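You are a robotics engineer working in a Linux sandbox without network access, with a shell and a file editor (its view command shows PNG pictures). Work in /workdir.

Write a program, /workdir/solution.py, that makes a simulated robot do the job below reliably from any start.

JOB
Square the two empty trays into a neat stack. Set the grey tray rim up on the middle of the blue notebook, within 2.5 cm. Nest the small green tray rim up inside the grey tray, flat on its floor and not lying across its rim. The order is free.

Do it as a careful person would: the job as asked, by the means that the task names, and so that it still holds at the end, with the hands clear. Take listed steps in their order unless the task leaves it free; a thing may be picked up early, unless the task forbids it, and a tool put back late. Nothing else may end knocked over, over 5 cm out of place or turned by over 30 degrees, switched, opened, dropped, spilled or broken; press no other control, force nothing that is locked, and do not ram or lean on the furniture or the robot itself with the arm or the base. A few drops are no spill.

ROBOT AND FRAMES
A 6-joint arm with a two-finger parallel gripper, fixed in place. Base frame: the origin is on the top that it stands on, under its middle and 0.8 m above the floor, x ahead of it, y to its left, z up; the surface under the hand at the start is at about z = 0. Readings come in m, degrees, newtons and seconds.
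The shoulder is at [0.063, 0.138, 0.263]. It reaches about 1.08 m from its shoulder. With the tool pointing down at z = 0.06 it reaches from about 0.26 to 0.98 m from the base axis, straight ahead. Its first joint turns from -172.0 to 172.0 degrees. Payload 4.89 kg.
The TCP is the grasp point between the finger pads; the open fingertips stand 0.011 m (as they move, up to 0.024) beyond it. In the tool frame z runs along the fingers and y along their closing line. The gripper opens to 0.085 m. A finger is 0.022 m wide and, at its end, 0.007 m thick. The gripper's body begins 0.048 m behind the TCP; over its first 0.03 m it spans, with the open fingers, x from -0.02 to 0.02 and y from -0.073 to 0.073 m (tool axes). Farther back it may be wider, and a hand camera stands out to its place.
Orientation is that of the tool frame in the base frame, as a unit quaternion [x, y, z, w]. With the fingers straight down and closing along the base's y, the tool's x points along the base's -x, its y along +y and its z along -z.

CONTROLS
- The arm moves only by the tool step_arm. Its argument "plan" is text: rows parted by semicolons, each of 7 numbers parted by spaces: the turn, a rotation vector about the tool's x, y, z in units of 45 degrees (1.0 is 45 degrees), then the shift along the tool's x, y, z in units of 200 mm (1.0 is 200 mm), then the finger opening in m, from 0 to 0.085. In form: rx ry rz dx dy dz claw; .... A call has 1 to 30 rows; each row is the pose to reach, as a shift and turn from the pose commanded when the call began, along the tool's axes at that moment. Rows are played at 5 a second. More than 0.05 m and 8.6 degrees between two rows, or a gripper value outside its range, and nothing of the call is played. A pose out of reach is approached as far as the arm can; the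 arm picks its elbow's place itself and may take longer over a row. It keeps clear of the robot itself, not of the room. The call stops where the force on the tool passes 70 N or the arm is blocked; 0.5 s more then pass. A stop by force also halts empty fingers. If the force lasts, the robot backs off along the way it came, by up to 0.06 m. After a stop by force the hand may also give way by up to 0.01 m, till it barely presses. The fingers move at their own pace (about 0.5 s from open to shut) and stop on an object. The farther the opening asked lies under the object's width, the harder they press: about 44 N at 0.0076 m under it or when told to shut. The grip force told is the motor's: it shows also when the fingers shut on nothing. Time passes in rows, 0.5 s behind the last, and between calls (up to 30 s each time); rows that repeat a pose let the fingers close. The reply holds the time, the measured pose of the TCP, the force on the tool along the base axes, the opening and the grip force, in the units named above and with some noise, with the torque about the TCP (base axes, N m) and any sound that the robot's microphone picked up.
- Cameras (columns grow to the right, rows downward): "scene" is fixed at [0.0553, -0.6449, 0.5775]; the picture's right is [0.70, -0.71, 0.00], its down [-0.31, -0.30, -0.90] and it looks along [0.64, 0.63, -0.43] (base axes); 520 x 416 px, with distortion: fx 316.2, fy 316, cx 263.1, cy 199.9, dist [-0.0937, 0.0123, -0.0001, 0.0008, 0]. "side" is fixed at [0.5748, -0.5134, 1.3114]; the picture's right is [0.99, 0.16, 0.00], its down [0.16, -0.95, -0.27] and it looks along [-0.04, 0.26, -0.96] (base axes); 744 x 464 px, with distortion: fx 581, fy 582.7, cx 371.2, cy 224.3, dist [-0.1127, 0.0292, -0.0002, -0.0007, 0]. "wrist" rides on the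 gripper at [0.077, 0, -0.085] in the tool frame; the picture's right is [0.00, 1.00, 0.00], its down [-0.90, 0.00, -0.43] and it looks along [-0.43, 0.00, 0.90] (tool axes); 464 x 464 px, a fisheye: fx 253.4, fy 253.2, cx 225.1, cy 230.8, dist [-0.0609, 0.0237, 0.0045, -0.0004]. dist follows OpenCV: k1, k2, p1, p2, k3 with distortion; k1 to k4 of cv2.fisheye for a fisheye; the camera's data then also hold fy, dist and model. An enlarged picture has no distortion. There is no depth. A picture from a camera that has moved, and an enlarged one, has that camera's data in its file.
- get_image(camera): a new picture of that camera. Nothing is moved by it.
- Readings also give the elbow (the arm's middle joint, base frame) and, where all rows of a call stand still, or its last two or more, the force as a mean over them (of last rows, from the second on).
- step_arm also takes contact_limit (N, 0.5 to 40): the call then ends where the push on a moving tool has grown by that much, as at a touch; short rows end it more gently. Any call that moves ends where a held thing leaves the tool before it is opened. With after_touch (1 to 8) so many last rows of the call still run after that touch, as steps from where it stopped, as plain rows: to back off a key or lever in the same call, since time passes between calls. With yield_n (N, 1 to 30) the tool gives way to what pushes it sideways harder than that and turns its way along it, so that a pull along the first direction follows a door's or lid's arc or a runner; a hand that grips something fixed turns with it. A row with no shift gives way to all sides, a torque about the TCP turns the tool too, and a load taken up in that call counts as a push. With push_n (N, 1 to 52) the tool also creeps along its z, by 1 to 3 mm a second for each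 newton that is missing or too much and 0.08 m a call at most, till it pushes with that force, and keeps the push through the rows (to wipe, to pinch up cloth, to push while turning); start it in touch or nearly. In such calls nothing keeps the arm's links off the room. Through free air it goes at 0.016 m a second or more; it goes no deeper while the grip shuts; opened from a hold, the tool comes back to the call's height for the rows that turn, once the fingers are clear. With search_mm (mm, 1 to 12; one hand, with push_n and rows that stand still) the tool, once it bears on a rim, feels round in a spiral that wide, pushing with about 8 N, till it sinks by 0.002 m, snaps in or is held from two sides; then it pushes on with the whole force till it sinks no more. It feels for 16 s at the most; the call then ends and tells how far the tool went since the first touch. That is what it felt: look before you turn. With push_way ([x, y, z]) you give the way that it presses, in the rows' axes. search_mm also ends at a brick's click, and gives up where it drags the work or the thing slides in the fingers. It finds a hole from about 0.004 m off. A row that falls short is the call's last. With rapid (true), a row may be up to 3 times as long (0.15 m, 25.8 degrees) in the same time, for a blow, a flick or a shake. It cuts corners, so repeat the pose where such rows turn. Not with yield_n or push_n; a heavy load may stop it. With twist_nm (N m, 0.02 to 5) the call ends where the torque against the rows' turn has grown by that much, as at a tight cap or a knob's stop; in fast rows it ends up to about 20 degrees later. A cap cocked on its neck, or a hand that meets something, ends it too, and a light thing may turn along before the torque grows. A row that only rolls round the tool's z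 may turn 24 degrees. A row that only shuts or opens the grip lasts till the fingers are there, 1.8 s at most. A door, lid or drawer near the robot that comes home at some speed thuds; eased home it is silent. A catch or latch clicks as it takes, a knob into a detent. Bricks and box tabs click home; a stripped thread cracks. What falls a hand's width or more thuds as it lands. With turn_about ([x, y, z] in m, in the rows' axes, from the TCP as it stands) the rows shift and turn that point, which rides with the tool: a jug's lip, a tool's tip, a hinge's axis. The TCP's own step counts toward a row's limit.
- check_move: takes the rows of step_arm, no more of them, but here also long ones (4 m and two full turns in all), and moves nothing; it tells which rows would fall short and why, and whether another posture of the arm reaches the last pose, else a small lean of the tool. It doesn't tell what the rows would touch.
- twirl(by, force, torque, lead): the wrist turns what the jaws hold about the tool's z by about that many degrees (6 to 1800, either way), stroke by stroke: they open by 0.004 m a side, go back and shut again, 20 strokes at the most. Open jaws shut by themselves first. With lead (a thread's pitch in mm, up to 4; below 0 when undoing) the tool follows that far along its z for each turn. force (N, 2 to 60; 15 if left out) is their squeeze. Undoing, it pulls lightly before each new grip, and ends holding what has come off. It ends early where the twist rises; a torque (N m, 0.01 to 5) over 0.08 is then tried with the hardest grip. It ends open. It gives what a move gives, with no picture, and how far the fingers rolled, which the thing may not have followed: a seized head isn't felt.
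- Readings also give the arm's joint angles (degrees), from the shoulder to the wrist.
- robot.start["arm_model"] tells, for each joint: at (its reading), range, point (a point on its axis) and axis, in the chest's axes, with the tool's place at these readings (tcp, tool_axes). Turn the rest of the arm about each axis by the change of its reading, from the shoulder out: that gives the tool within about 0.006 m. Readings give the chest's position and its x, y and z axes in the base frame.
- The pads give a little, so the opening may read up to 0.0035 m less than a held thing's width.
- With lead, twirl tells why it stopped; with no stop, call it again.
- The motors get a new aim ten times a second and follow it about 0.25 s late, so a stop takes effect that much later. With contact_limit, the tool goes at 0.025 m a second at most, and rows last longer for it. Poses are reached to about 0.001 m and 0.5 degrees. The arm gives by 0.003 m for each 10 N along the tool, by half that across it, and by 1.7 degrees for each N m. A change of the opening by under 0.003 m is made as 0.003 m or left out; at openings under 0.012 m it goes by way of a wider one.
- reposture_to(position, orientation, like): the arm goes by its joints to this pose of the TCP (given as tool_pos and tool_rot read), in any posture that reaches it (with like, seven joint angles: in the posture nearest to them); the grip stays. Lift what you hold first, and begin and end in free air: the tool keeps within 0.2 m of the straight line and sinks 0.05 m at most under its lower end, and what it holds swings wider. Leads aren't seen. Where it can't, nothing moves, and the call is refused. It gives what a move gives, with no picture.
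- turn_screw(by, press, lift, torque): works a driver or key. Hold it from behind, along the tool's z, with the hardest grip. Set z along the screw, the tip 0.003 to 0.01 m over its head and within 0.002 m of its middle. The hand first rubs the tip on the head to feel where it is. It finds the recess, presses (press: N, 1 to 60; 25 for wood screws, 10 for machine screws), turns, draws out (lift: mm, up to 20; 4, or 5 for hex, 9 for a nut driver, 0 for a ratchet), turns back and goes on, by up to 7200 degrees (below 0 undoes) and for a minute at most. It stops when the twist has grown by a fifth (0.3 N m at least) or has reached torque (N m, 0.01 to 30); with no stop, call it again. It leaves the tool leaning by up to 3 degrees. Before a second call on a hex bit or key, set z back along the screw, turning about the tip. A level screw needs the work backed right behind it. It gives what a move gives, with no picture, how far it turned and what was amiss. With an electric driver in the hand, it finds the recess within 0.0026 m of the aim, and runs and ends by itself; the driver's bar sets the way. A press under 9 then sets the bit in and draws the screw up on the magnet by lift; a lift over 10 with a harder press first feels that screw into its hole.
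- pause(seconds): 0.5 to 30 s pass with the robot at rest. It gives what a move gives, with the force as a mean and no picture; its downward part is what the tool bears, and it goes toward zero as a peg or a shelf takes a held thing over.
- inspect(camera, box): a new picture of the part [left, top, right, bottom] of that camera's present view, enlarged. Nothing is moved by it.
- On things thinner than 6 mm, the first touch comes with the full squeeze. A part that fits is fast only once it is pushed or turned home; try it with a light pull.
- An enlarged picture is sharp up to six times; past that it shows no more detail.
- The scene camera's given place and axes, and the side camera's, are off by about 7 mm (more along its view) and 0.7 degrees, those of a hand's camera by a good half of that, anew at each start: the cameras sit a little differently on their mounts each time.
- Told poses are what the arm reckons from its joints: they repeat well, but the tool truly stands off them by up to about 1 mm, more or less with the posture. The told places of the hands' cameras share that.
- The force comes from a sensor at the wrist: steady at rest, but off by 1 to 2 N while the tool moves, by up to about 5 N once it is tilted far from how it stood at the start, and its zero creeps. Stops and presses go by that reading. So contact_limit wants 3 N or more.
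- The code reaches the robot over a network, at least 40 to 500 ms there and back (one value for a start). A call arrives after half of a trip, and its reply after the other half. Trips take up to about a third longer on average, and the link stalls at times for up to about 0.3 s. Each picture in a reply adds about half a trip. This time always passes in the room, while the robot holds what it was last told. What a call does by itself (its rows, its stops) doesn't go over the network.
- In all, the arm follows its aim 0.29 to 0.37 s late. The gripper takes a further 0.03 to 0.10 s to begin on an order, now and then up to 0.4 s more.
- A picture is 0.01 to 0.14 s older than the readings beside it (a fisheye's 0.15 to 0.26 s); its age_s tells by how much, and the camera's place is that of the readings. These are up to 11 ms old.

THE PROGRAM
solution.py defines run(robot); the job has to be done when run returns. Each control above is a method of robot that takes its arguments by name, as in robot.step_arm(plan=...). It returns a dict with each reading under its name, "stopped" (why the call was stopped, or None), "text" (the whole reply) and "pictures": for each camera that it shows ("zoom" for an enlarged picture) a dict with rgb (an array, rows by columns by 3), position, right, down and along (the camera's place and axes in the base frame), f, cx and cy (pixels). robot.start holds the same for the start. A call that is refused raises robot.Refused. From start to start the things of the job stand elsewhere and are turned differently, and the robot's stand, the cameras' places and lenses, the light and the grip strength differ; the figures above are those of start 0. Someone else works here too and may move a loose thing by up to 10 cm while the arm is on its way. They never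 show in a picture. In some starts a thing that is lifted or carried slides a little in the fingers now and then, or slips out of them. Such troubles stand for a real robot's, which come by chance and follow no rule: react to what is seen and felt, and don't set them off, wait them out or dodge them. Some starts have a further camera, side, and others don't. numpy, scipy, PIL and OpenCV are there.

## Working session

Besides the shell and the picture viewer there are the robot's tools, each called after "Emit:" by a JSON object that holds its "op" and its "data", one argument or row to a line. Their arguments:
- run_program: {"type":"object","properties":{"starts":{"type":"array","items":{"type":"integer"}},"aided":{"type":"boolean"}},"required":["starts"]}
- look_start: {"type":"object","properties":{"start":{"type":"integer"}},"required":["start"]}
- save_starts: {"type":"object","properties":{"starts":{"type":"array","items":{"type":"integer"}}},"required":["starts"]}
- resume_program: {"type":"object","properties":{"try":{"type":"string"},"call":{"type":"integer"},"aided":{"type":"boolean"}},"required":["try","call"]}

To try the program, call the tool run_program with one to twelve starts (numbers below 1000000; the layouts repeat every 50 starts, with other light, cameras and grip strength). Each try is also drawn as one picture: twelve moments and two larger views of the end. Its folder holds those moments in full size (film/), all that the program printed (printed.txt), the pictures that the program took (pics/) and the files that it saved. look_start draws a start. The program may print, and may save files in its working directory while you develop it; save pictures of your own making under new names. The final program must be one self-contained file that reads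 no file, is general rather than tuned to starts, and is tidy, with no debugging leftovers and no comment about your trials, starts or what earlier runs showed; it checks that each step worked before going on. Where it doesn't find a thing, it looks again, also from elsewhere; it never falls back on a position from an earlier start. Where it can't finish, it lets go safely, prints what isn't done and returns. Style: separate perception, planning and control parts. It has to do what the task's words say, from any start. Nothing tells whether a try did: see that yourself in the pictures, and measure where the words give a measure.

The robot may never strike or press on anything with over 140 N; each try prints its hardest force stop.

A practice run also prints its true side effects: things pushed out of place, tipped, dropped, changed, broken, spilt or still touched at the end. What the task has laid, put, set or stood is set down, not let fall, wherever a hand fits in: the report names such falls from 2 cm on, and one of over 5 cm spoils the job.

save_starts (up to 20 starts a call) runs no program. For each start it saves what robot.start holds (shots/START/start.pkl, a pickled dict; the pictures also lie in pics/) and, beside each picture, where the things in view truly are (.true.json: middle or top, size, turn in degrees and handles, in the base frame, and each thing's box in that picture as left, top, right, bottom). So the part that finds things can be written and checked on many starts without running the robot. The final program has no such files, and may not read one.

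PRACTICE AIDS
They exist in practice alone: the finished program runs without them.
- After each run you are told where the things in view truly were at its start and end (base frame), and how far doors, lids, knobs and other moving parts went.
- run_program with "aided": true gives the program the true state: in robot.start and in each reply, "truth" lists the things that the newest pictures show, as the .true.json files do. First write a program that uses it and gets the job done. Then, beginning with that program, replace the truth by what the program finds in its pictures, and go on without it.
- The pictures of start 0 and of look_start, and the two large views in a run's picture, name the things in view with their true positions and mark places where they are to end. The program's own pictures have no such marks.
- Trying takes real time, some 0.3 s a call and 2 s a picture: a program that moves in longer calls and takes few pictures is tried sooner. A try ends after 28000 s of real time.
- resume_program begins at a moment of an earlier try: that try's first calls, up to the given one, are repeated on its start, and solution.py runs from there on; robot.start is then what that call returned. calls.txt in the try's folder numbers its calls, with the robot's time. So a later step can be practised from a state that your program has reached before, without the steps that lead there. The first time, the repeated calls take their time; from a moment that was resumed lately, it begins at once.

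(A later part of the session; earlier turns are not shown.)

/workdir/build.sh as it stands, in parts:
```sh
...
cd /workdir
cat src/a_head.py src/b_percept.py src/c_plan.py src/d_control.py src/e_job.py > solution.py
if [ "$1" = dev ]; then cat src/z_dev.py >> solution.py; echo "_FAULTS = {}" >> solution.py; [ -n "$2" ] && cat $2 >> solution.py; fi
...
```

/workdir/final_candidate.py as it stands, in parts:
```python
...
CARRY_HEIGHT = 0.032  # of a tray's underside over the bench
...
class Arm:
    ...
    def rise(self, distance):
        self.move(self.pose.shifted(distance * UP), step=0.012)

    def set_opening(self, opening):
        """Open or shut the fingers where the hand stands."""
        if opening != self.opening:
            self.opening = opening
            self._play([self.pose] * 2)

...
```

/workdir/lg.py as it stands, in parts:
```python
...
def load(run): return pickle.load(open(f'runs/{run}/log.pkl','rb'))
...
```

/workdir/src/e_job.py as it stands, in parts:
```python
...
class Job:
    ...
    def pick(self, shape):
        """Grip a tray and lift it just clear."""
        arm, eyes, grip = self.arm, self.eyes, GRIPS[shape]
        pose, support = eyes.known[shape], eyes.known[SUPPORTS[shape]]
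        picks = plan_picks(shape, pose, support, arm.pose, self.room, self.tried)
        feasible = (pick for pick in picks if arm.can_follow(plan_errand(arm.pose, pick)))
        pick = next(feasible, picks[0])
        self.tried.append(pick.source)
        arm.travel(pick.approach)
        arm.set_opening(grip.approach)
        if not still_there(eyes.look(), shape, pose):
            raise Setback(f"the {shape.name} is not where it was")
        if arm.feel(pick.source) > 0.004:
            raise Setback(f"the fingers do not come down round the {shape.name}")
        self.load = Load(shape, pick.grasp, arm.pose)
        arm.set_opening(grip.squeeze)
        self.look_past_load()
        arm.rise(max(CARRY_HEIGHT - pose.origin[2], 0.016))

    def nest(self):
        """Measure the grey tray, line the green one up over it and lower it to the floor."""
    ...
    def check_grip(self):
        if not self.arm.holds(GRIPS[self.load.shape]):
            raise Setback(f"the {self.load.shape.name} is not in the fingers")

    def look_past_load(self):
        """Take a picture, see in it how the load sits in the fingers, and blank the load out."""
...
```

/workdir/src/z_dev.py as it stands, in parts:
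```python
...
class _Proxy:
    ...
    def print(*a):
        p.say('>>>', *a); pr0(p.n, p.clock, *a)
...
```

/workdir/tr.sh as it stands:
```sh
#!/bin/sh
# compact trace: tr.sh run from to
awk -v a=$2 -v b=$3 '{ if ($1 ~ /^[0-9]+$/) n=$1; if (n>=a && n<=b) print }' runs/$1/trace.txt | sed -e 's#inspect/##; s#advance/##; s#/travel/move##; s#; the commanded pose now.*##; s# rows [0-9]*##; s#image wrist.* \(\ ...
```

View /tmp/m.png

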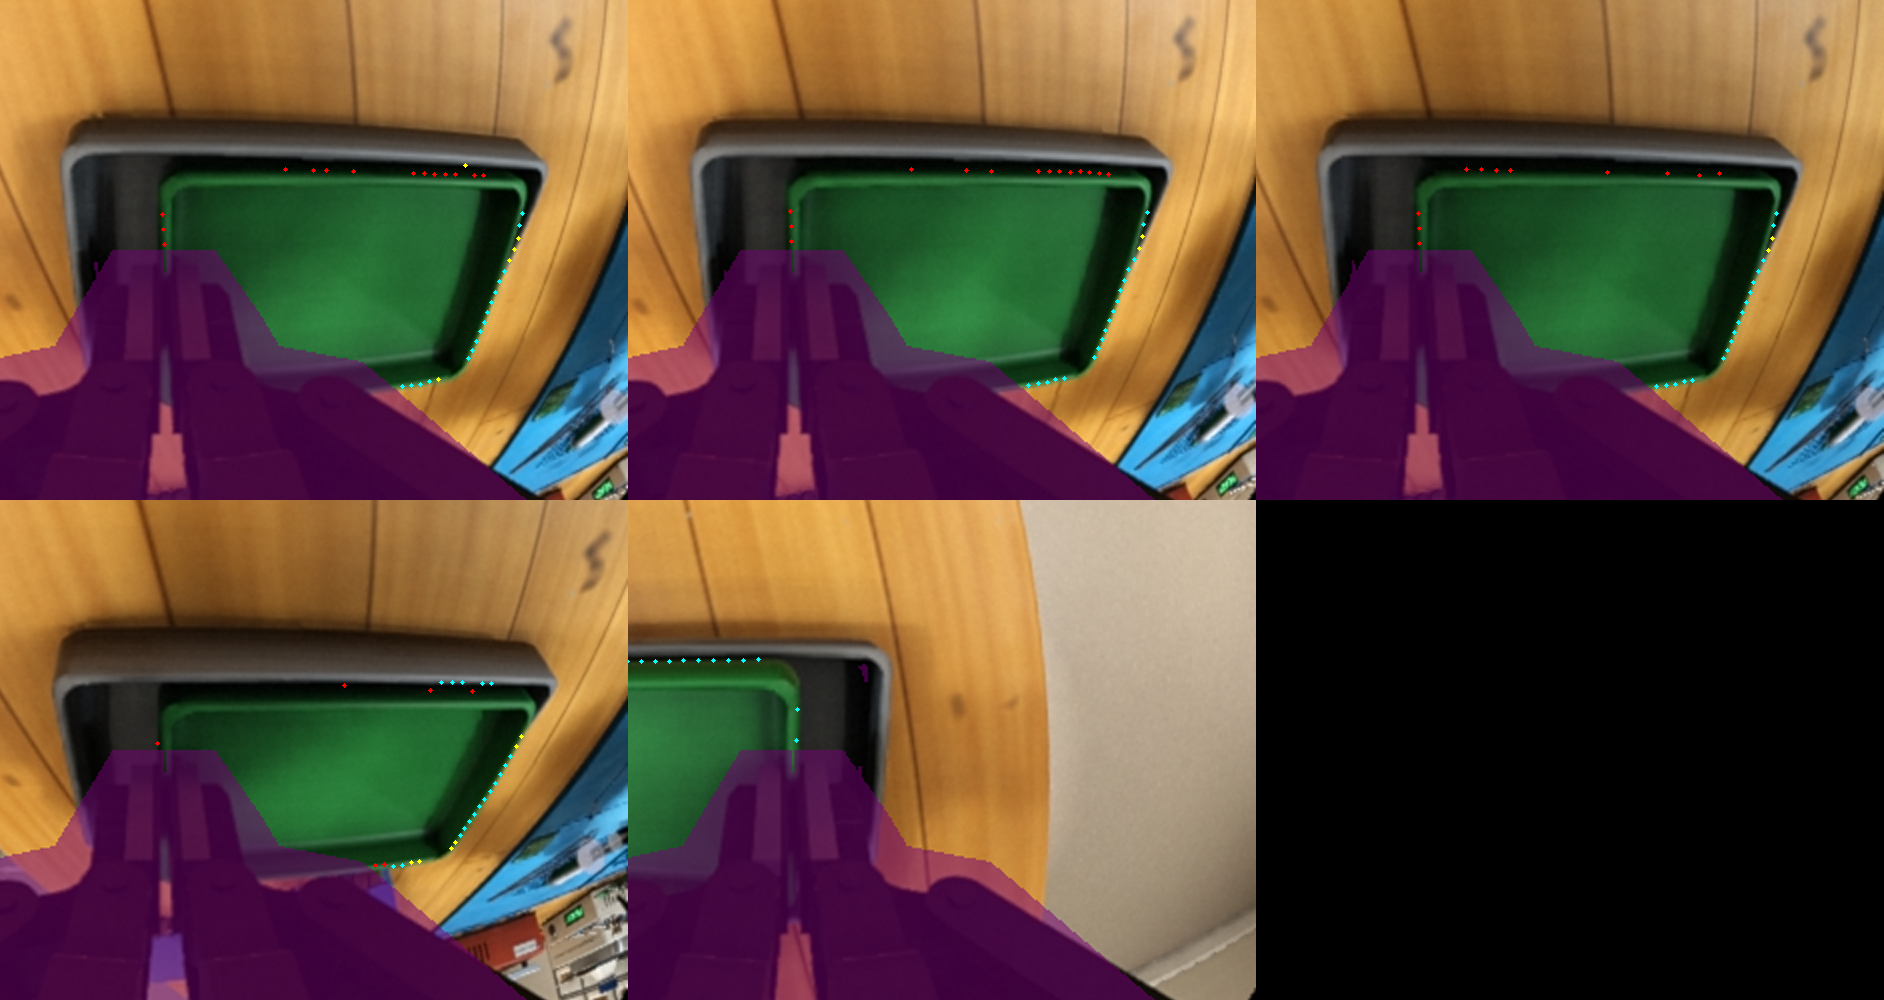

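```bash
cd /workdir; cp -r src src_v3; python3 - <<'EOF'
p='src/e_job.py'; s=open(p).read()
s=s.replace("""        arm.set_opening(grip.squeeze)
        self.look_past_load()
        arm.rise(max(CARRY_HEIGHT - pose.origin[2], 0.016))
""","""        arm.set_opening(grip.squeeze)
        self.check_grip()
        arm.rise(max(CARRY_HEIGHT - pose.origin[2], 0.016))
        self.look_past_load()
""")
open(p,'w').write(s)
EOF
diff -r src src_v3; cat build.sh; ls f*.py; tail -n 20 f1.py
```

```text
diff -r src/e_job.py src_v3/e_job.py
60,61d59
<         self.check_grip()
<         arm.rise(max(CARRY_HEIGHT - pose.origin[2], 0.016))
62a61
>         arm.rise(max(CARRY_HEIGHT - pose.origin[2], 0.016))
#!/bin/sh
cd /workdir
cat src/a_head.py src/b_percept.py src/c_plan.py src/d_control.py src/e_job.py > solution.py
if [ "$1" = dev ]; then cat src/z_dev.py >> solution.py; echo "_FAULTS = {}" >> solution.py; [ -n "$2" ] && cat $2 >> solution.py; fi
python3 -c "import solution" && wc -l solution.py
f1.py
final_candidate.py
_FAULTS = {0: [('stand','bias',0.0,0.075)],
           }
```

```bash
cd /workdir; cat > f1.py <<'EOF'
_FAULTS = {1: [('nest','drop',0.0,0.007,0,0.016)],
           3: [('nest','drop',0.0,-0.007,0,0.016)],
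           5: [('nest','drop',0.008,0.008,2,0.016)],
           12: [('nest','drop',-0.008,-0.008,-2,0.016)],
           20: [('nest','drop',0.02,0.0,0,0.016)],
           22: [('nest','drop',-0.02,0.0,0,0.016)],
           }
EOF
./build.sh dev f1.py
```

```text
1184 solution.py
```

Emit:
{"op": "run_program", "data": {
  "starts": [101,103,105,112,120,122],
  "aided": true
}}

```text
start 101: the program ran to its end; ended at 128 s after 68 calls; force stops 0; side effects: none; picture: runs/024_start101/film.png
truly, at the start (base frame, m): grey cell tray middle [0.35, -0.22, 0.008], turned 70.0 degrees; notebook middle [0.725, -0.23, 0.007], turned 44.0 degrees; green pass tray middle [0.355, -0.211, 0.023], turned 10.0 degrees; soldering iron middle [0.491, -0.023, 0.139], turned 94.0 degrees; prototype circuit board middle [0.546, -0.017, 0.051], turned 2.0 degrees; bare circuit board middle [0.553, -0.069, 0.004], turned -180.0 degrees; alligator clip lever middle [0.549, 0.007, 0.058], turned to -0.2 degrees (shut -3.0, open 22.0); alligator clip middle [0.549, 0.021, 0.055], turned to -0.0 degrees (shut 0.0, open 90.0); iron rest middle [0.448, 0.007, 0.099], turned 0.0 degrees; tweezers arm middle [0.616, -0.031, 0.007], turned to -0.0 degrees (shut 0.0, open 2.0); syringe plunger middle [0.572, 0.001, 0.017], slid to 0.0 (shut 0.0, open 0.027); tweezers middle [0.615, -0.033, 0.004], turned 0.0 degrees; solder paste syringe middle [0.628, 0.0, 0.015], turned 0.0 degrees; alligator clip lever middle [0.662, 0.026, 0.063], turned to -0.1 degrees (shut 0.0, open 22.0); helping hands bar middle [0.602, 0.056, 0.067], turned to 0.0 degrees (shut 0.0, open 35.0); alligator clip middle [0.662, 0.034, 0.06], turned to 0.0 degrees (shut 0.0, open 90.0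)
truly, at the end (base frame, m): grey cell tray middle [0.728, -0.229, 0.021], turned 134.0 degrees; notebook middle [0.725, -0.23, 0.007], turned 44.0 degrees; green pass tray middle [0.725, -0.225, 0.024], turned 134.0 degrees; antistatic brush middle [0.865, -0.082, 0.008], turned 0.0 degrees; hot plate switch middle [0.908, -0.058, 0.03], turned to -12.0 degrees (shut -12.0, open 12.0); tweezers middle [0.615, -0.033, 0.004], turned 0.0 degrees; tweezers arm middle [0.616, -0.031, 0.007], turned to -0.0 degrees (shut 0.0, open 2.0); bare circuit board middle [0.553, -0.069, 0.004], turned -180.0 degrees; alligator clip lever middle [0.662, 0.026, 0.063], turned to -0.1 degrees (shut 0.0, open 22.0); solder paste syringe middle [0.628, 0.0, 0.015], turned 0.0 degrees; reflow hot plate middle [0.87, 0.01, 0.036], turned 0.0 degrees; prototype circuit board middle [0.546, -0.017, 0.051], turned 2.0 degrees; syringe plunger middle [0.572, 0.001, 0.017], slid to 0.0 (shut 0.0, open 0.027); alligator clip lever middle [0.549, 0.007, 0.058], turned to -0.2 degrees (shut -3.0, open 22.0); soldering iron middle [0.491, -0.023, 0.139], turned 94.0 degrees; alligator clip middle [0.549, 0.021, 0.055], turned to -0.0 degrees (shut 0.0, open 90.0)
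truly, parts that move: alligator clip lever turns from -3 (shut) to 22 (open) degrees: -0.2 at the start, -0.2 to -0.2 on the way, -0.2 at the end; alligator clip turns from 0 (shut) to 90 (open) degrees: -0 at the start, -0 to -0 on the way, -0 at the end; tweezers arm turns from 0 (shut) to 2 (open) degrees: -0 at the start, -0 to -0 on the way, -0 at the end; syringe plunger slides from 0 (shut) to 27 (open) mm: 0 at the start, 0 to 0 on the way, 0 at the end; alligator clip lever turns from 0 (shut) to 22 (open) degrees: -0.1 at the start, -0.1 to -0.1 on the way, -0.1 at the end; helping hands bar turns from 0 (shut) to 35 (open) degrees: 0 at the start, 0 to 0 on the way, 0 at the end; alligator clip turns from 0 (shut) to 90 (open) degrees: 0 at the start, 0 to 0 on the way, 0 at the end; alligator clip lever turns from -3 (shut) to 22 (open) degrees: -0.2 at the start, -0.2 to -0.2 on the way, -0.2 at the end
68 127.8 Done: the trays are nested and stand on the middle of the notebook.

start 103: the program ran to its end; ended at 117 s after 72 calls; force stops 0; side effects: none; picture: runs/024_start103/film.png
truly, at the start (base frame, m): grey cell tray middle [0.3, -0.22, 0.008], turned 70.0 degrees; notebook middle [0.646, -0.242, 0.007], turned 8.0 degrees; green pass tray middle [0.305, -0.211, 0.023], turned 10.0 degrees
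truly, at the end (base frame, m): grey cell tray middle [0.649, -0.242, 0.021], turned 98.0 degrees; notebook middle [0.646, -0.242, 0.007], turned 8.0 degrees; green pass tray middle [0.647, -0.239, 0.024], turned -82.0 degrees; tweezers middle [0.565, -0.033, 0.004], turned 0.0 degrees; bare circuit board middle [0.503, -0.069, 0.004], turned -180.0 degrees; antistatic brush middle [0.815, -0.082, 0.008], turned 0.0 degrees; tweezers arm middle [0.566, -0.031, 0.007], turned to -0.0 degrees (shut 0.0, open 2.0); hot plate switch middle [0.858, -0.058, 0.03], turned to -12.0 degrees (shut -12.0, open 12.0); alligator clip lever middle [0.612, 0.026, 0.063], turned to -0.1 degrees (shut 0.0, open 22.0); prototype circuit board middle [0.496, -0.017, 0.051], turned 2.0 degrees; solder paste syringe middle [0.578, 0.0, 0.015], turned 0.0 degrees; soldering iron middle [0.441, -0.023, 0.139], turned 94.0 degrees; syringe plunger middle [0.522, 0.001, 0.017], slid to 0.0 (shut 0.0, open 0.027); alligator clip lever middle [0.499, 0.007, 0.058], turned to -0.2 degrees (shut -3.0, open 22.0); reflow hot plate middle [0.82, 0.01, 0.036], turned 0.0 degrees; helping hands bar middle [0.552, 0.056, 0.067], turned to 0.0 degrees (shut 0.0, open 35.0)
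truly, parts that move: alligator clip lever turns from -3 (shut) to 22 (open) degrees: -0.2 at the start, -0.2 to -0.2 on the way, -0.2 at the end; alligator clip turns from 0 (shut) to 90 (open) degrees: -0 at the start, -0 to -0 on the way, 0 at the end; syringe plunger slides from 0 (shut) to 27 (open) mm: 0 at the start, 0 to 0 on the way, 0 at the end; tweezers arm turns from 0 (shut) to 2 (open) degrees: -0 at the start, -0 to -0 on the way, -0 at the end; helping hands bar turns from 0 (shut) to 35 (open) degrees: 0 at the start, 0 to 0 on the way, 0 at the end; alligator clip lever turns from 0 (shut) to 22 (open) degrees: -0.1 at the start, -0.1 to -0.1 on the way, -0.1 at the end; alligator clip lever turns from -3 (shut) to 22 (open) degrees: -0.2 at the start, -0.2 to -0.2 on the way, -0.2 at the end; alligator clip lever turns from 0 (shut) to 22 (open) degrees: -0.1 at the start, -0.1 to -0.1 on the way, -0.1 at the end
72 117.4 Done: the trays are nested and stand on the middle of the notebook.

start 105: the program ran to its end; ended at 115 s after 70 calls; force stops 0; side effects: none; picture: runs/024_start105/film.png
truly, at the start (base frame, m): grey cell tray middle [0.35, -0.22, 0.008], turned 70.0 degrees; notebook middle [0.689, -0.25, 0.007], turned 75.0 degrees; green pass tray middle [0.355, -0.211, 0.023], turned 10.0 degrees; soldering iron middle [0.491, -0.023, 0.139], turned 94.0 degrees; iron cord middle [0.214, -0.014, 0.051]
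truly, at the end (base frame, m): grey cell tray middle [0.692, -0.247, 0.021], turned 165.0 degrees; notebook middle [0.689, -0.25, 0.007], turned 75.0 degrees; green pass tray middle [0.688, -0.247, 0.024], turned 165.0 degrees; antistatic brush middle [0.865, -0.082, 0.008], turned 0.0 degrees; tweezers middle [0.615, -0.033, 0.004], turned 0.0 degrees; hot plate switch middle [0.908, -0.058, 0.03], turned to -12.0 degrees (shut -12.0, open 12.0); tweezers arm middle [0.616, -0.031, 0.007], turned to -0.0 degrees (shut 0.0, open 2.0); bare circuit board middle [0.553, -0.069, 0.004], turned -180.0 degrees; alligator clip lever middle [0.662, 0.026, 0.063], turned to -0.1 degrees (shut 0.0, open 22.0); solder paste syringe middle [0.628, 0.0, 0.015], turned 0.0 degrees; alligator clip middle [0.662, 0.034, 0.06], turned to 0.0 degrees (shut 0.0, open 90.0); prototype circuit board middle [0.546, -0.017, 0.051], turned 2.0 degrees; reflow hot plate middle [0.87, 0.01, 0.036], turned 0.0 degrees; syringe plunger middle [0.572, 0.001, 0.017], slid to 0.0 (shut 0.0, open 0.027); alligator clip lever middle [0.549, 0.007, 0.058], turned to -0.2 degrees (shut -3.0, open 22.0); soldering iron middle [0.491, -0.023, 0.139], turned 94.0 degrees
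truly, parts that move: alligator clip lever turns from -3 (shut) to 22 (open) degrees: -0.2 at the start, -0.2 to -0.2 on the way, -0.2 at the end; alligator clip turns from 0 (shut) to 90 (open) degrees: -0 at the start, -0 to -0 on the way, 0 at the end; syringe plunger slides from 0 (shut) to 27 (open) mm: 0 at the start, 0 to 0 on the way, 0 at the end; tweezers arm turns from 0 (shut) to 2 (open) degrees: -0 at the start, -0 to -0 on the way, -0 at the end; helping hands bar turns from 0 (shut) to 35 (open) degrees: 0 at the start, 0 to 0 on the way, 0 at the end; alligator clip lever turns from 0 (shut) to 22 (open) degrees: -0.1 at the start, -0.1 to -0.1 on the way, -0.1 at the end; alligator clip lever turns from -3 (shut) to 22 (open) degrees: -0.2 at the start, -0.2 to -0.2 on the way, -0.2 at the end; hot plate switch turns from -12 (shut) to 12 (open) degrees: -12 at the start, -12 to -12 on the way, -12 at the end
70 115.0 Done: the trays are nested and stand on the middle of the notebook.

start 112: the program ran to its end; ended at 117 s after 69 calls; force stops 0; side effects: none; picture: runs/024_start112/film.png
truly, at the start (base frame, m): grey cell tray middle [0.35, -0.22, 0.008], turned 70.0 degrees; notebook middle [0.72, -0.279, 0.007], turned -83.0 degrees; green pass tray middle [0.355, -0.211, 0.023], turned 10.0 degrees; soldering iron middle [0.491, -0.023, 0.139], turned 94.0 degrees; extractor arm middle [0.314, 0.226, 0.257], turned to 0.0 degrees (shut 0.0, open 40.0); iron rest middle [0.448, 0.007, 0.099], turned 0.0 degrees; alligator clip lever middle [0.549, 0.007, 0.058], turned to -0.2 degrees (shut -3.0, open 22.0); alligator clip middle [0.549, 0.021, 0.055], turned to -0.0 degrees (shut 0.0, open 90.0); prototype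 circuit board middle [0.546, -0.017, 0.051], turned 2.0 degrees; helping hands bar middle [0.602, 0.056, 0.067], turned to 0.0 degrees (shut 0.0, open 35.0); syringe plunger middle [0.572, 0.001, 0.017], slid to 0.0 (shut 0.0, open 0.027); silicone work mat middle [0.55, 0.059, 0.006], turned 0.0 degrees; alligator clip lever middle [0.662, 0.026, 0.063], turned to -0.1 degrees (shut 0.0, open 22.0); alligator clip middle [0.662, 0.034, 0.06], turned to 0.0 degrees (shut 0.0, open 90.0); bare circuit board middle [0.553, -0.069, 0.004], turned -180.0 degrees; iron cord middle [0.214, -0.014, 0.051]
truly, at the end (base frame, m): grey cell tray middle [0.722, -0.282, 0.021], turned -172.0 degrees; notebook middle [0.72, -0.279, 0.007], turned -83.0 degrees; green pass tray middle [0.717, -0.282, 0.024], turned -172.0 degrees; antistatic brush middle [0.865, -0.082, 0.008], turned 0.0 degrees; hot plate switch middle [0.908, -0.058, 0.03], turned to -12.0 degrees (shut -12.0, open 12.0); tweezers middle [0.615, -0.033, 0.004], turned 0.0 degrees; tweezers arm middle [0.616, -0.031, 0.007], turned to -0.0 degrees (shut 0.0, open 2.0); bare circuit board middle [0.553, -0.069, 0.004], turned -180.0 degrees; reflow hot plate middle [0.87, 0.01, 0.036], turned 0.0 degrees; alligator clip lever middle [0.662, 0.026, 0.063], turned to -0.1 degrees (shut 0.0, open 22.0); solder paste syringe middle [0.628, 0.0, 0.015], turned 0.0 degrees; alligator clip middle [0.662, 0.034, 0.06], turned to 0.0 degrees (shut 0.0, open 90.0); prototype circuit board middle [0.546, -0.017, 0.051], turned 2.0 degrees; syringe plunger middle [0.572, 0.001, 0.017], slid to 0.0 (shut 0.0, open 0.027); alligator clip lever middle [0.549, 0.007, 0.058], turned to -0.2 degrees (shut -3.0, open 22.0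); soldering iron middle [0.491, -0.023, 0.139], turned 94.0 degrees
truly, parts that move: extractor arm turns from 0 (shut) to 40 (open) degrees: 0 at the start, 0 to 0 on the way, 0 at the end; alligator clip lever turns from -3 (shut) to 22 (open) degrees: -0.2 at the start, -0.2 to -0.2 on the way, -0.2 at the end; alligator clip turns from 0 (shut) to 90 (open) degrees: -0 at the start, -0 to -0 on the way, -0 at the end; helping hands bar turns from 0 (shut) to 35 (open) degrees: 0 at the start, 0 to 0 on the way, 0 at the end; syringe plunger slides from 0 (shut) to 27 (open) mm: 0 at the start, 0 to 0 on the way, 0 at the end; alligator clip lever turns from 0 (shut) to 22 (open) degrees: -0.1 at the start, -0.1 to -0.1 on the way, -0.1 at the end; alligator clip turns from 0 (shut) to 90 (open) degrees: 0 at the start, 0 to 0 on the way, 0 at the end; alligator clip turns from 0 (shut) to 90 (open) degrees: -0 at the start, -0 to -0 on the way, 0 at the end
69 117.1 Done: the trays are nested and stand on the middle of the notebook.

start 120: the program ran to its end; ended at 112 s after 66 calls; force stops 0; side effects: none; picture: runs/024_start120/film.png
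truly, at the start (base frame, m): grey cell tray middle [0.35, -0.22, 0.008], turned 70.0 degrees; notebook middle [0.543, -0.249, 0.007], turned -16.0 degrees; green pass tray middle [0.355, -0.211, 0.023], turned 10.0 degrees; soldering iron middle [0.491, -0.023, 0.139], turned 94.0 degrees; prototype circuit board middle [0.546, -0.017, 0.051], turned 2.0 degrees; bare circuit board middle [0.553, -0.069, 0.004], turned -180.0 degrees; iron rest middle [0.448, 0.007, 0.099], turned 0.0 degrees; alligator clip lever middle [0.549, 0.007, 0.058], turned to -0.2 degrees (shut -3.0, open 22.0); alligator clip middle [0.549, 0.021, 0.055], turned to -0.0 degrees (shut 0.0, open 90.0); tweezers arm middle [0.616, -0.031, 0.007], turned to -0.0 degrees (shut 0.0, open 2.0); tweezers middle [0.615, -0.033, 0.004], turned 0.0 degrees; syringe plunger middle [0.572, 0.001, 0.017], slid to 0.0 (shut 0.0, open 0.027)
truly, at the end (base frame, m): grey cell tray middle [0.546, -0.252, 0.021], turned 73.0 degrees; notebook middle [0.543, -0.249, 0.007], turned -16.0 degrees; green pass tray middle [0.546, -0.249, 0.024], turned 73.0 degrees; bare circuit board middle [0.553, -0.069, 0.004], turned -180.0 degrees; soldering iron middle [0.491, -0.023, 0.139], turned 94.0 degrees; prototype circuit board middle [0.546, -0.017, 0.051], turned 2.0 degrees; resistor middle [0.531, -0.036, 0.004], turned 0.0 degrees; tweezers middle [0.615, -0.033, 0.004], turned 0.0 degrees; tweezers arm middle [0.616, -0.031, 0.007], turned to -0.0 degrees (shut 0.0, open 2.0); alligator clip lever middle [0.549, 0.007, 0.058], turned to -0.2 degrees (shut -3.0, open 22.0); iron rest middle [0.448, 0.007, 0.099], turned 0.0 degrees; syringe plunger middle [0.572, 0.001, 0.017], slid to 0.0 (shut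 0.0, open 0.027); alligator clip middle [0.549, 0.021, 0.055], turned to -0.0 degrees (shut 0.0, open 90.0); solder paste syringe middle [0.628, 0.0, 0.015], turned 0.0 degrees; alligator clip lever middle [0.662, 0.026, 0.063], turned to -0.1 degrees (shut 0.0, open 22.0); alligator clip middle [0.662, 0.034, 0.06], turned to 0.0 degrees (shut 0.0, open 90.0)
truly, parts that move: alligator clip lever turns from -3 (shut) to 22 (open) degrees: -0.2 at the start, -0.2 to -0.2 on the way, -0.2 at the end; alligator clip turns from 0 (shut) to 90 (open) degrees: -0 at the start, -0 to -0 on the way, -0 at the end; tweezers arm turns from 0 (shut) to 2 (open) degrees: -0 at the start, -0 to -0 on the way, -0 at the end; syringe plunger slides from 0 (shut) to 27 (open) mm: 0 at the start, 0 to 0 on the way, 0 at the end; alligator clip lever turns from -3 (shut) to 22 (open) degrees: -0.2 at the start, -0.2 to -0.2 on the way, -0.2 at the end; helping hands bar turns from 0 (shut) to 35 (open) degrees: 0 at the start, 0 to 0 on the way, 0 at the end; alligator clip lever turns from 0 (shut) to 22 (open) degrees: -0.1 at the start, -0.1 to -0.1 on the way, -0.1 at the end; alligator clip turns from 0 (shut) to 90 (open) degrees: -0 at the start, -0 to -0 on the way, -0 at the end
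66 111.5 Done: the trays are nested and stand on the middle of the notebook.

start 122: the program ran to its end; ended at 161 s after 95 calls; force stops 0; side effects: none; picture: runs/024_start122/film.png
truly, at the start (base frame, m): grey cell tray middle [0.3, -0.22, 0.008], turned 70.0 degrees; notebook middle [0.685, -0.248, 0.007], turned 81.0 degrees; green pass tray middle [0.305, -0.211, 0.023], turned 10.0 degrees; soldering iron middle [0.441, -0.023, 0.139], turned 94.0 degrees; alligator clip lever middle [0.499, 0.007, 0.058], turned to -0.2 degrees (shut -3.0, open 22.0); prototype circuit board middle [0.496, -0.017, 0.051], turned 2.0 degrees; alligator clip middle [0.499, 0.021, 0.055], turned to -0.0 degrees (shut 0.0, open 90.0); helping hands bar middle [0.552, 0.056, 0.067], turned to 0.0 degrees (shut 0.0, open 35.0); alligator clip lever middle [0.612, 0.026, 0.063], turned to -0.1 degrees (shut 0.0, open 22.0); syringe plunger middle [0.522, 0.001, 0.017], slid to 0.0 (shut 0.0, open 0.027); alligator clip middle [0.612, 0.034, 0.06], turned to 0.0 degrees (shut 0.0, open 90.0); iron rest middle [0.398, 0.007, 0.099], turned 0.0 degrees; bare circuit board middle [0.503, -0.069, 0.004], turned -180.0 degrees; solder paste syringe middle [0.578, 0.0, 0.015], turned 0.0 degrees; tweezers arm middle [0.566, -0.031, 0.007], turned to -0.0 degrees (shut 0.0, open 2.0); tweezers middle [0.565, -0.033, 0.004], turned 0.0 degrees
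truly, at the end (base frame, m): grey cell tray middle [0.687, -0.245, 0.021], turned 171.0 degrees; notebook middle [0.685, -0.248, 0.007], turned 81.0 degrees; green pass tray middle [0.69, -0.246, 0.024], turned -9.0 degrees; antistatic brush middle [0.815, -0.082, 0.008], turned 0.0 degrees; hot plate switch middle [0.858, -0.058, 0.03], turned to -12.0 degrees (shut -12.0, open 12.0); tweezers middle [0.565, -0.033, 0.004], turned 0.0 degrees; reflow hot plate middle [0.82, 0.01, 0.036], turned 0.0 degrees; tweezers arm middle [0.566, -0.031, 0.007], turned to -0.0 degrees (shut 0.0, open 2.0); alligator clip lever middle [0.612, 0.026, 0.063], turned to -0.1 degrees (shut 0.0, open 22.0); bare circuit board middle [0.503, -0.069, 0.004], turned -180.0 degrees; solder paste syringe middle [0.578, 0.0, 0.015], turned 0.0 degrees; prototype circuit board middle [0.496, -0.017, 0.051], turned 2.0 degrees; syringe plunger middle [0.522, 0.001, 0.017], slid to 0.0 (shut 0.0, open 0.027); helping hands bar middle [0.552, 0.056, 0.067], turned to 0.0 degrees (shut 0.0, open 35.0); soldering iron middle [0.441, -0.023, 0.139], turned 94.0 degrees; test key middle [1.045, -0.07, 0.022], slid to -0.0 (shut 0.0, open 0.002)
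truly, parts that move: alligator clip lever turns from -3 (shut) to 22 (open) degrees: -0.2 at the start, -0.2 to -0.2 on the way, -0.2 at the end; alligator clip turns from 0 (shut) to 90 (open) degrees: -0 at the start, -0 to -0 on the way, -0 at the end; helping hands bar turns from 0 (shut) to 35 (open) degrees: 0 at the start, 0 to 0 on the way, 0 at the end; alligator clip lever turns from 0 (shut) to 22 (open) degrees: -0.1 at the start, -0.1 to -0.1 on the way, -0.1 at the end; syringe plunger slides from 0 (shut) to 27 (open) mm: 0 at the start, 0 to 0 on the way, 0 at the end; alligator clip turns from 0 (shut) to 90 (open) degrees: 0 at the start, 0 to 0 on the way, 0 at the end; tweezers arm turns from 0 (shut) to 2 (open) degrees: -0 at the start, -0 to -0 on the way, -0 at the end; alligator clip lever turns from -3 (shut) to 22 (open) degrees: -0.2 at the start, -0.2 to -0.2 on the way, -0.2 at the end
38 70.7 Setback: the green tray is not in the fingers.
95 160.8 Done: the trays are nested and stand on the middle of the notebook.
```

```bash
cd /workdir; grep -c '!!! fault' runs/024_start*/trace.txt; ./tr.sh 024_start122 26 62 170
```

```text
runs/024_start101/trace.txt:0
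runs/024_start103/trace.txt:0
runs/024_start105/trace.txt:0
runs/024_start112/trace.txt:0
runs/024_start120/trace.txt:0
runs/024_start122/trace.txt:1
26 check 23 would fall short: row 9, 10, 11, 12, 13, 14, 15, 16, 17, 18, 19 (row 9: joint 6 at its end (1 is at the shoulder); short by 0.004 m and 92.0 degrees; 
27 check 19 every row is in reach
28 53.8 pick/pick [0.3531, -0.2026, 0.0815] yaw -79.7 tilt 0.1 j6 22.8 F [-0.3, -0.2, 0.4] w 0.0179 0.0  
29 pic #9
30 57.0 pick/pick/feel [0.3531, -0.2026, 0.0454] yaw -79.7 tilt 0.1 j6 22.9 F [-0.3, 0.2, 0.7] w 0.0179 0.1  
31 58.4 pick/pick/set_opening [0.3531, -0.2026, 0.0454] yaw -79.7 tilt 0.1 j6 22.9 F [-0.4, 0.2, 0.8] w 0.0027 32.0  
32 59.8 pick/pick/rise/move [0.3533, -0.2024, 0.0615] yaw -79.7 tilt 0.3 j6 22.8 F [-0.2, -0.4, -0.8] w 0.0027 32.2  
      truth green tray [0.305, -0.211, 0.039] 10.0 0
33 pic #10
    held green tray [ 305.5 -211.6   31.4] yaw 10.4 tilt 0.3 s1.00 n49  ERR [ 0.6  0.4 -0.6] 0.4 in hand [  0.5 -48.7 -30.1] tilt 0.3
!!! fault nest drop [0.008, 0.008, 2, 0.016]
34 64.6 nest/fault/hover/move [0.2911, -0.2741, 0.0499] yaw 162.4 tilt 0.5 j6 125.6 F [-0.1, 0.3, 0.1] w 0.0027 32.0  
      truth green tray [0.305, -0.227, 0.028] -108.0 0
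35 66.0 nest/fault/set_opening [0.2911, -0.274, 0.0499] yaw 162.4 tilt 0.5 j6 125.6 F [0.0, 0.1, 0.7] w 0.022 0.0  
      truth green tray [0.302, -0.226, 0.017] -108.0 10
36 67.2 nest/fault/rise/move [0.2913, -0.2737, 0.0614] yaw 162.4 tilt 0.5 j6 125.6 F [-0.3, 0.1, -0.2] w 0.022 0.1  
37 68.7 nest/fault/set_opening [0.2913, -0.2737, 0.0613] yaw 162.4 tilt 0.5 j6 125.6 F [-0.3, 0.2, 0.0] w 0.0 29.4  
38 70.7 nest/nest/view_support/hover/move [0.2487, -0.2206, 0.0627] yaw 160.1 tilt 0.4 j6 122.6 F [0.3, -0.5, 0.4] w 0.0 30.0  
>>> Setback: the green tray is not in the fingers.
39 72.1 back_out/release/set_opening [0.2487, -0.2207, 0.0627] yaw 160.1 tilt 0.4 j6 122.6 F [0.3, -0.6, 0.3] w 0.0129 0.2  
40 74.0 back_out/release/rise/move [0.2487, -0.2205, 0.1031] yaw 160.1 tilt 0.4 j6 122.6 F [0.1, 0.2, 0.1] w 0.0129 0.0  
41 75.4 set_opening [0.2487, -0.2205, 0.103] yaw 160.1 tilt 0.4 j6 122.6 F [0.1, 0.0, -0.1] w 0.0179 0.1  
42 80.2 locate/_measure/look_from [0.3036, -0.221, 0.1023] yaw -49.7 tilt 0.1 j6 -16.5 F [-0.5, -0.1, 0.0] w 0.0179 0.1  
43 81.4 locate/_measure/look_from [0.3035, -0.2204, 0.0853] yaw -49.9 tilt 0.2 j6 -16.3 F [-0.4, 0.4, 0.5] w 0.0179 0.1  
44 pic #11
    seen green tray [ 303.5 -226.4   10.5] yaw -107.4 tilt 8.0 s0.98 n59  ERR [-0.1  0.5  0.4] 0.6
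45 83.8 locate/_measure/look_from [0.3423, -0.2724, 0.0826] yaw -49.9 tilt 0.2 j6 -14.1 F [-0.4, 0.0, 0.2] w 0.0179 0.0  
46 pic #12
    seen green tray [ 303.6 -226.5   10.1] yaw -107.4 tilt 11.3 s0.97 n76  ERR [0.  0.3 0. ] 0.6
47 86.8 locate/_measure/look_from [0.3571, -0.2403, 0.0855] yaw -19.9 tilt 0.1 j6 -39.7 F [-0.3, -0.8, 0.3] w 0.0179 0.0  
48 pic #13
    seen grey tray [ 3.003e+02 -2.199e+02  2.000e-01] yaw 70.3 tilt 0.0 s1.00 n55  ERR [ 0.2 -0.3  0.2] 0.3
49 check 13 every row is in reach
50 89.6 pick/pick [0.3193, -0.1803, 0.0772] yaw -17.4 tilt 3.6 j6 -40.5 F [0.0, 0.0, 0.7] w 0.0179 0.0  
51 pic #14
52 92.8 pick/pick/feel [0.3184, -0.1808, 0.043] yaw -17.4 tilt 3.6 j6 -40.7 F [-0.2, -0.1, 0.6] w 0.0179 0.1  
53 94.2 pick/pick/set_opening [0.3183, -0.1807, 0.043] yaw -17.5 tilt 3.5 j6 -40.6 F [-0.2, 0.1, 0.6] w 0.0027 31.9  
54 95.6 pick/pick/rise/move [0.3183, -0.1806, 0.0647] yaw -17.4 tilt 3.6 j6 -40.7 F [0.1, 0.1, -0.8] w 0.0027 31.9  
      truth green tray [0.302, -0.226, 0.039] -107.0 10
55 pic #15
    held green tray [ 304.8 -227.2   31.1] yaw -107.4 tilt 8.7 s0.80 n39  ERR [ 0.3  1.9 -1. ] -0.4 in hand [  3.2 -48.5 -33.5] tilt 12.4
56 98.2 nest/nest/view_support/hover/move [0.3763, -0.2472, 0.0649] yaw -19.6 tilt 12.1 j6 -33.2 F [-0.1, 0.5, -0.7] w 0.0027 32.1  
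      truth green tray [0.355, -0.291, 0.04] -109.0 1
57 pic #16
    held green tray [ 355.  -291.    31.9] yaw -109.5 tilt 2.0 s0.96 n48  ERR [ 0.  -0.2 -0.1] -0.5 in hand [  1.9 -48.5 -33.3] tilt 14.4
    seen grey tray [ 3.005e+02 -2.202e+02 -2.000e-01] yaw 70.3 tilt 0.0 s1.00 n78  ERR [-0.  -0.5 -0.2] 0.3
58 101.2 nest/nest/hover/move [0.3211, -0.1792, 0.0572] yaw -20.0 tilt 14.2 j6 -32.4 F [0.0, 0.2, -0.4] w 0.0027 32.4  
      truth green tray [0.298, -0.222, 0.032] -110.0 1
59 pic #17
    held green tray [ 299.  -222.6   23.2] yaw -109.6 tilt 0.6 s1.00 n49  ERR [ 0.2  1.2 -1.9] 0.4 in hand [  2.7 -48.3 -34.4] tilt 13.7
60 102.8 nest/nest/lower/move [0.3221, -0.1798, 0.0572] yaw -19.9 tilt 13.7 j6 -32.5 F [-0.2, 0.2, -0.4] w 0.0027 31.7  
      truth green tray [0.299, -0.223, 0.032] -110.0 0
61 105.1 nest/nest/lower/feel [0.3217, -0.1797, 0.0362] yaw -19.9 tilt 13.7 j6 -32.6 F [-0.1, 0.1, 0.7] w 0.0027 32.4 stopped in row 8: the force on the tool changed by a
      truth green tray [0.299, -0.223, 0.011] -110.0 0
62 106.5 release/set_opening [0.3216, -0.1797, 0.0362] yaw -19.9 tilt 13.7 j6 -32.6 F [-0.3, 0.5, 0.3] w 0.0129 0.0  
```

```bash
cd /workdir; python3 - <<'EOF'
import json,numpy as np
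out={}
for s in (101,103,105,112,120):
    p=json.load(open(f'runs/024_start{s}/pics/000_wrist.json'))
    r,d,a=(np.array(p[k]) for k in('right','down','along'))
    # tool axes from the camera's
    y=r; x=-0.9*d-0.43*a; z=-0.43*d+0.9*a; x/=np.linalg.norm(x); z/=np.linalg.norm(z)
    t=np.array(p['position'])-0.077*x+0.085*z
    out[(round(float(t[0]),4),round(float(t[1]),4))]=s
F={101: [('nest','drop',0.0,0.007,0,0.016)],103: [('nest','drop',0.0,-0.007,0,0.016)],105: [('nest','drop',0.02,0.0,0,0.016)],
   112: [('nest','drop',-0.008,-0.008,-2,0.016)],120: [('nest','drop',-0.02,0.0,0,0.016)]}
open('f1.py','w').write(f'_STARTS = {out}\n_FAULTS = {F}\n'); print(out)
EOF
./build.sh dev f1.py
```

```text
{(0.5304, -0.1866): 101, (0.33, -0.5528): 103, (0.2569, -0.383): 105, (0.4352, 0.018): 112, (0.4966, -0.3095): 120}
1179 solution.py
```

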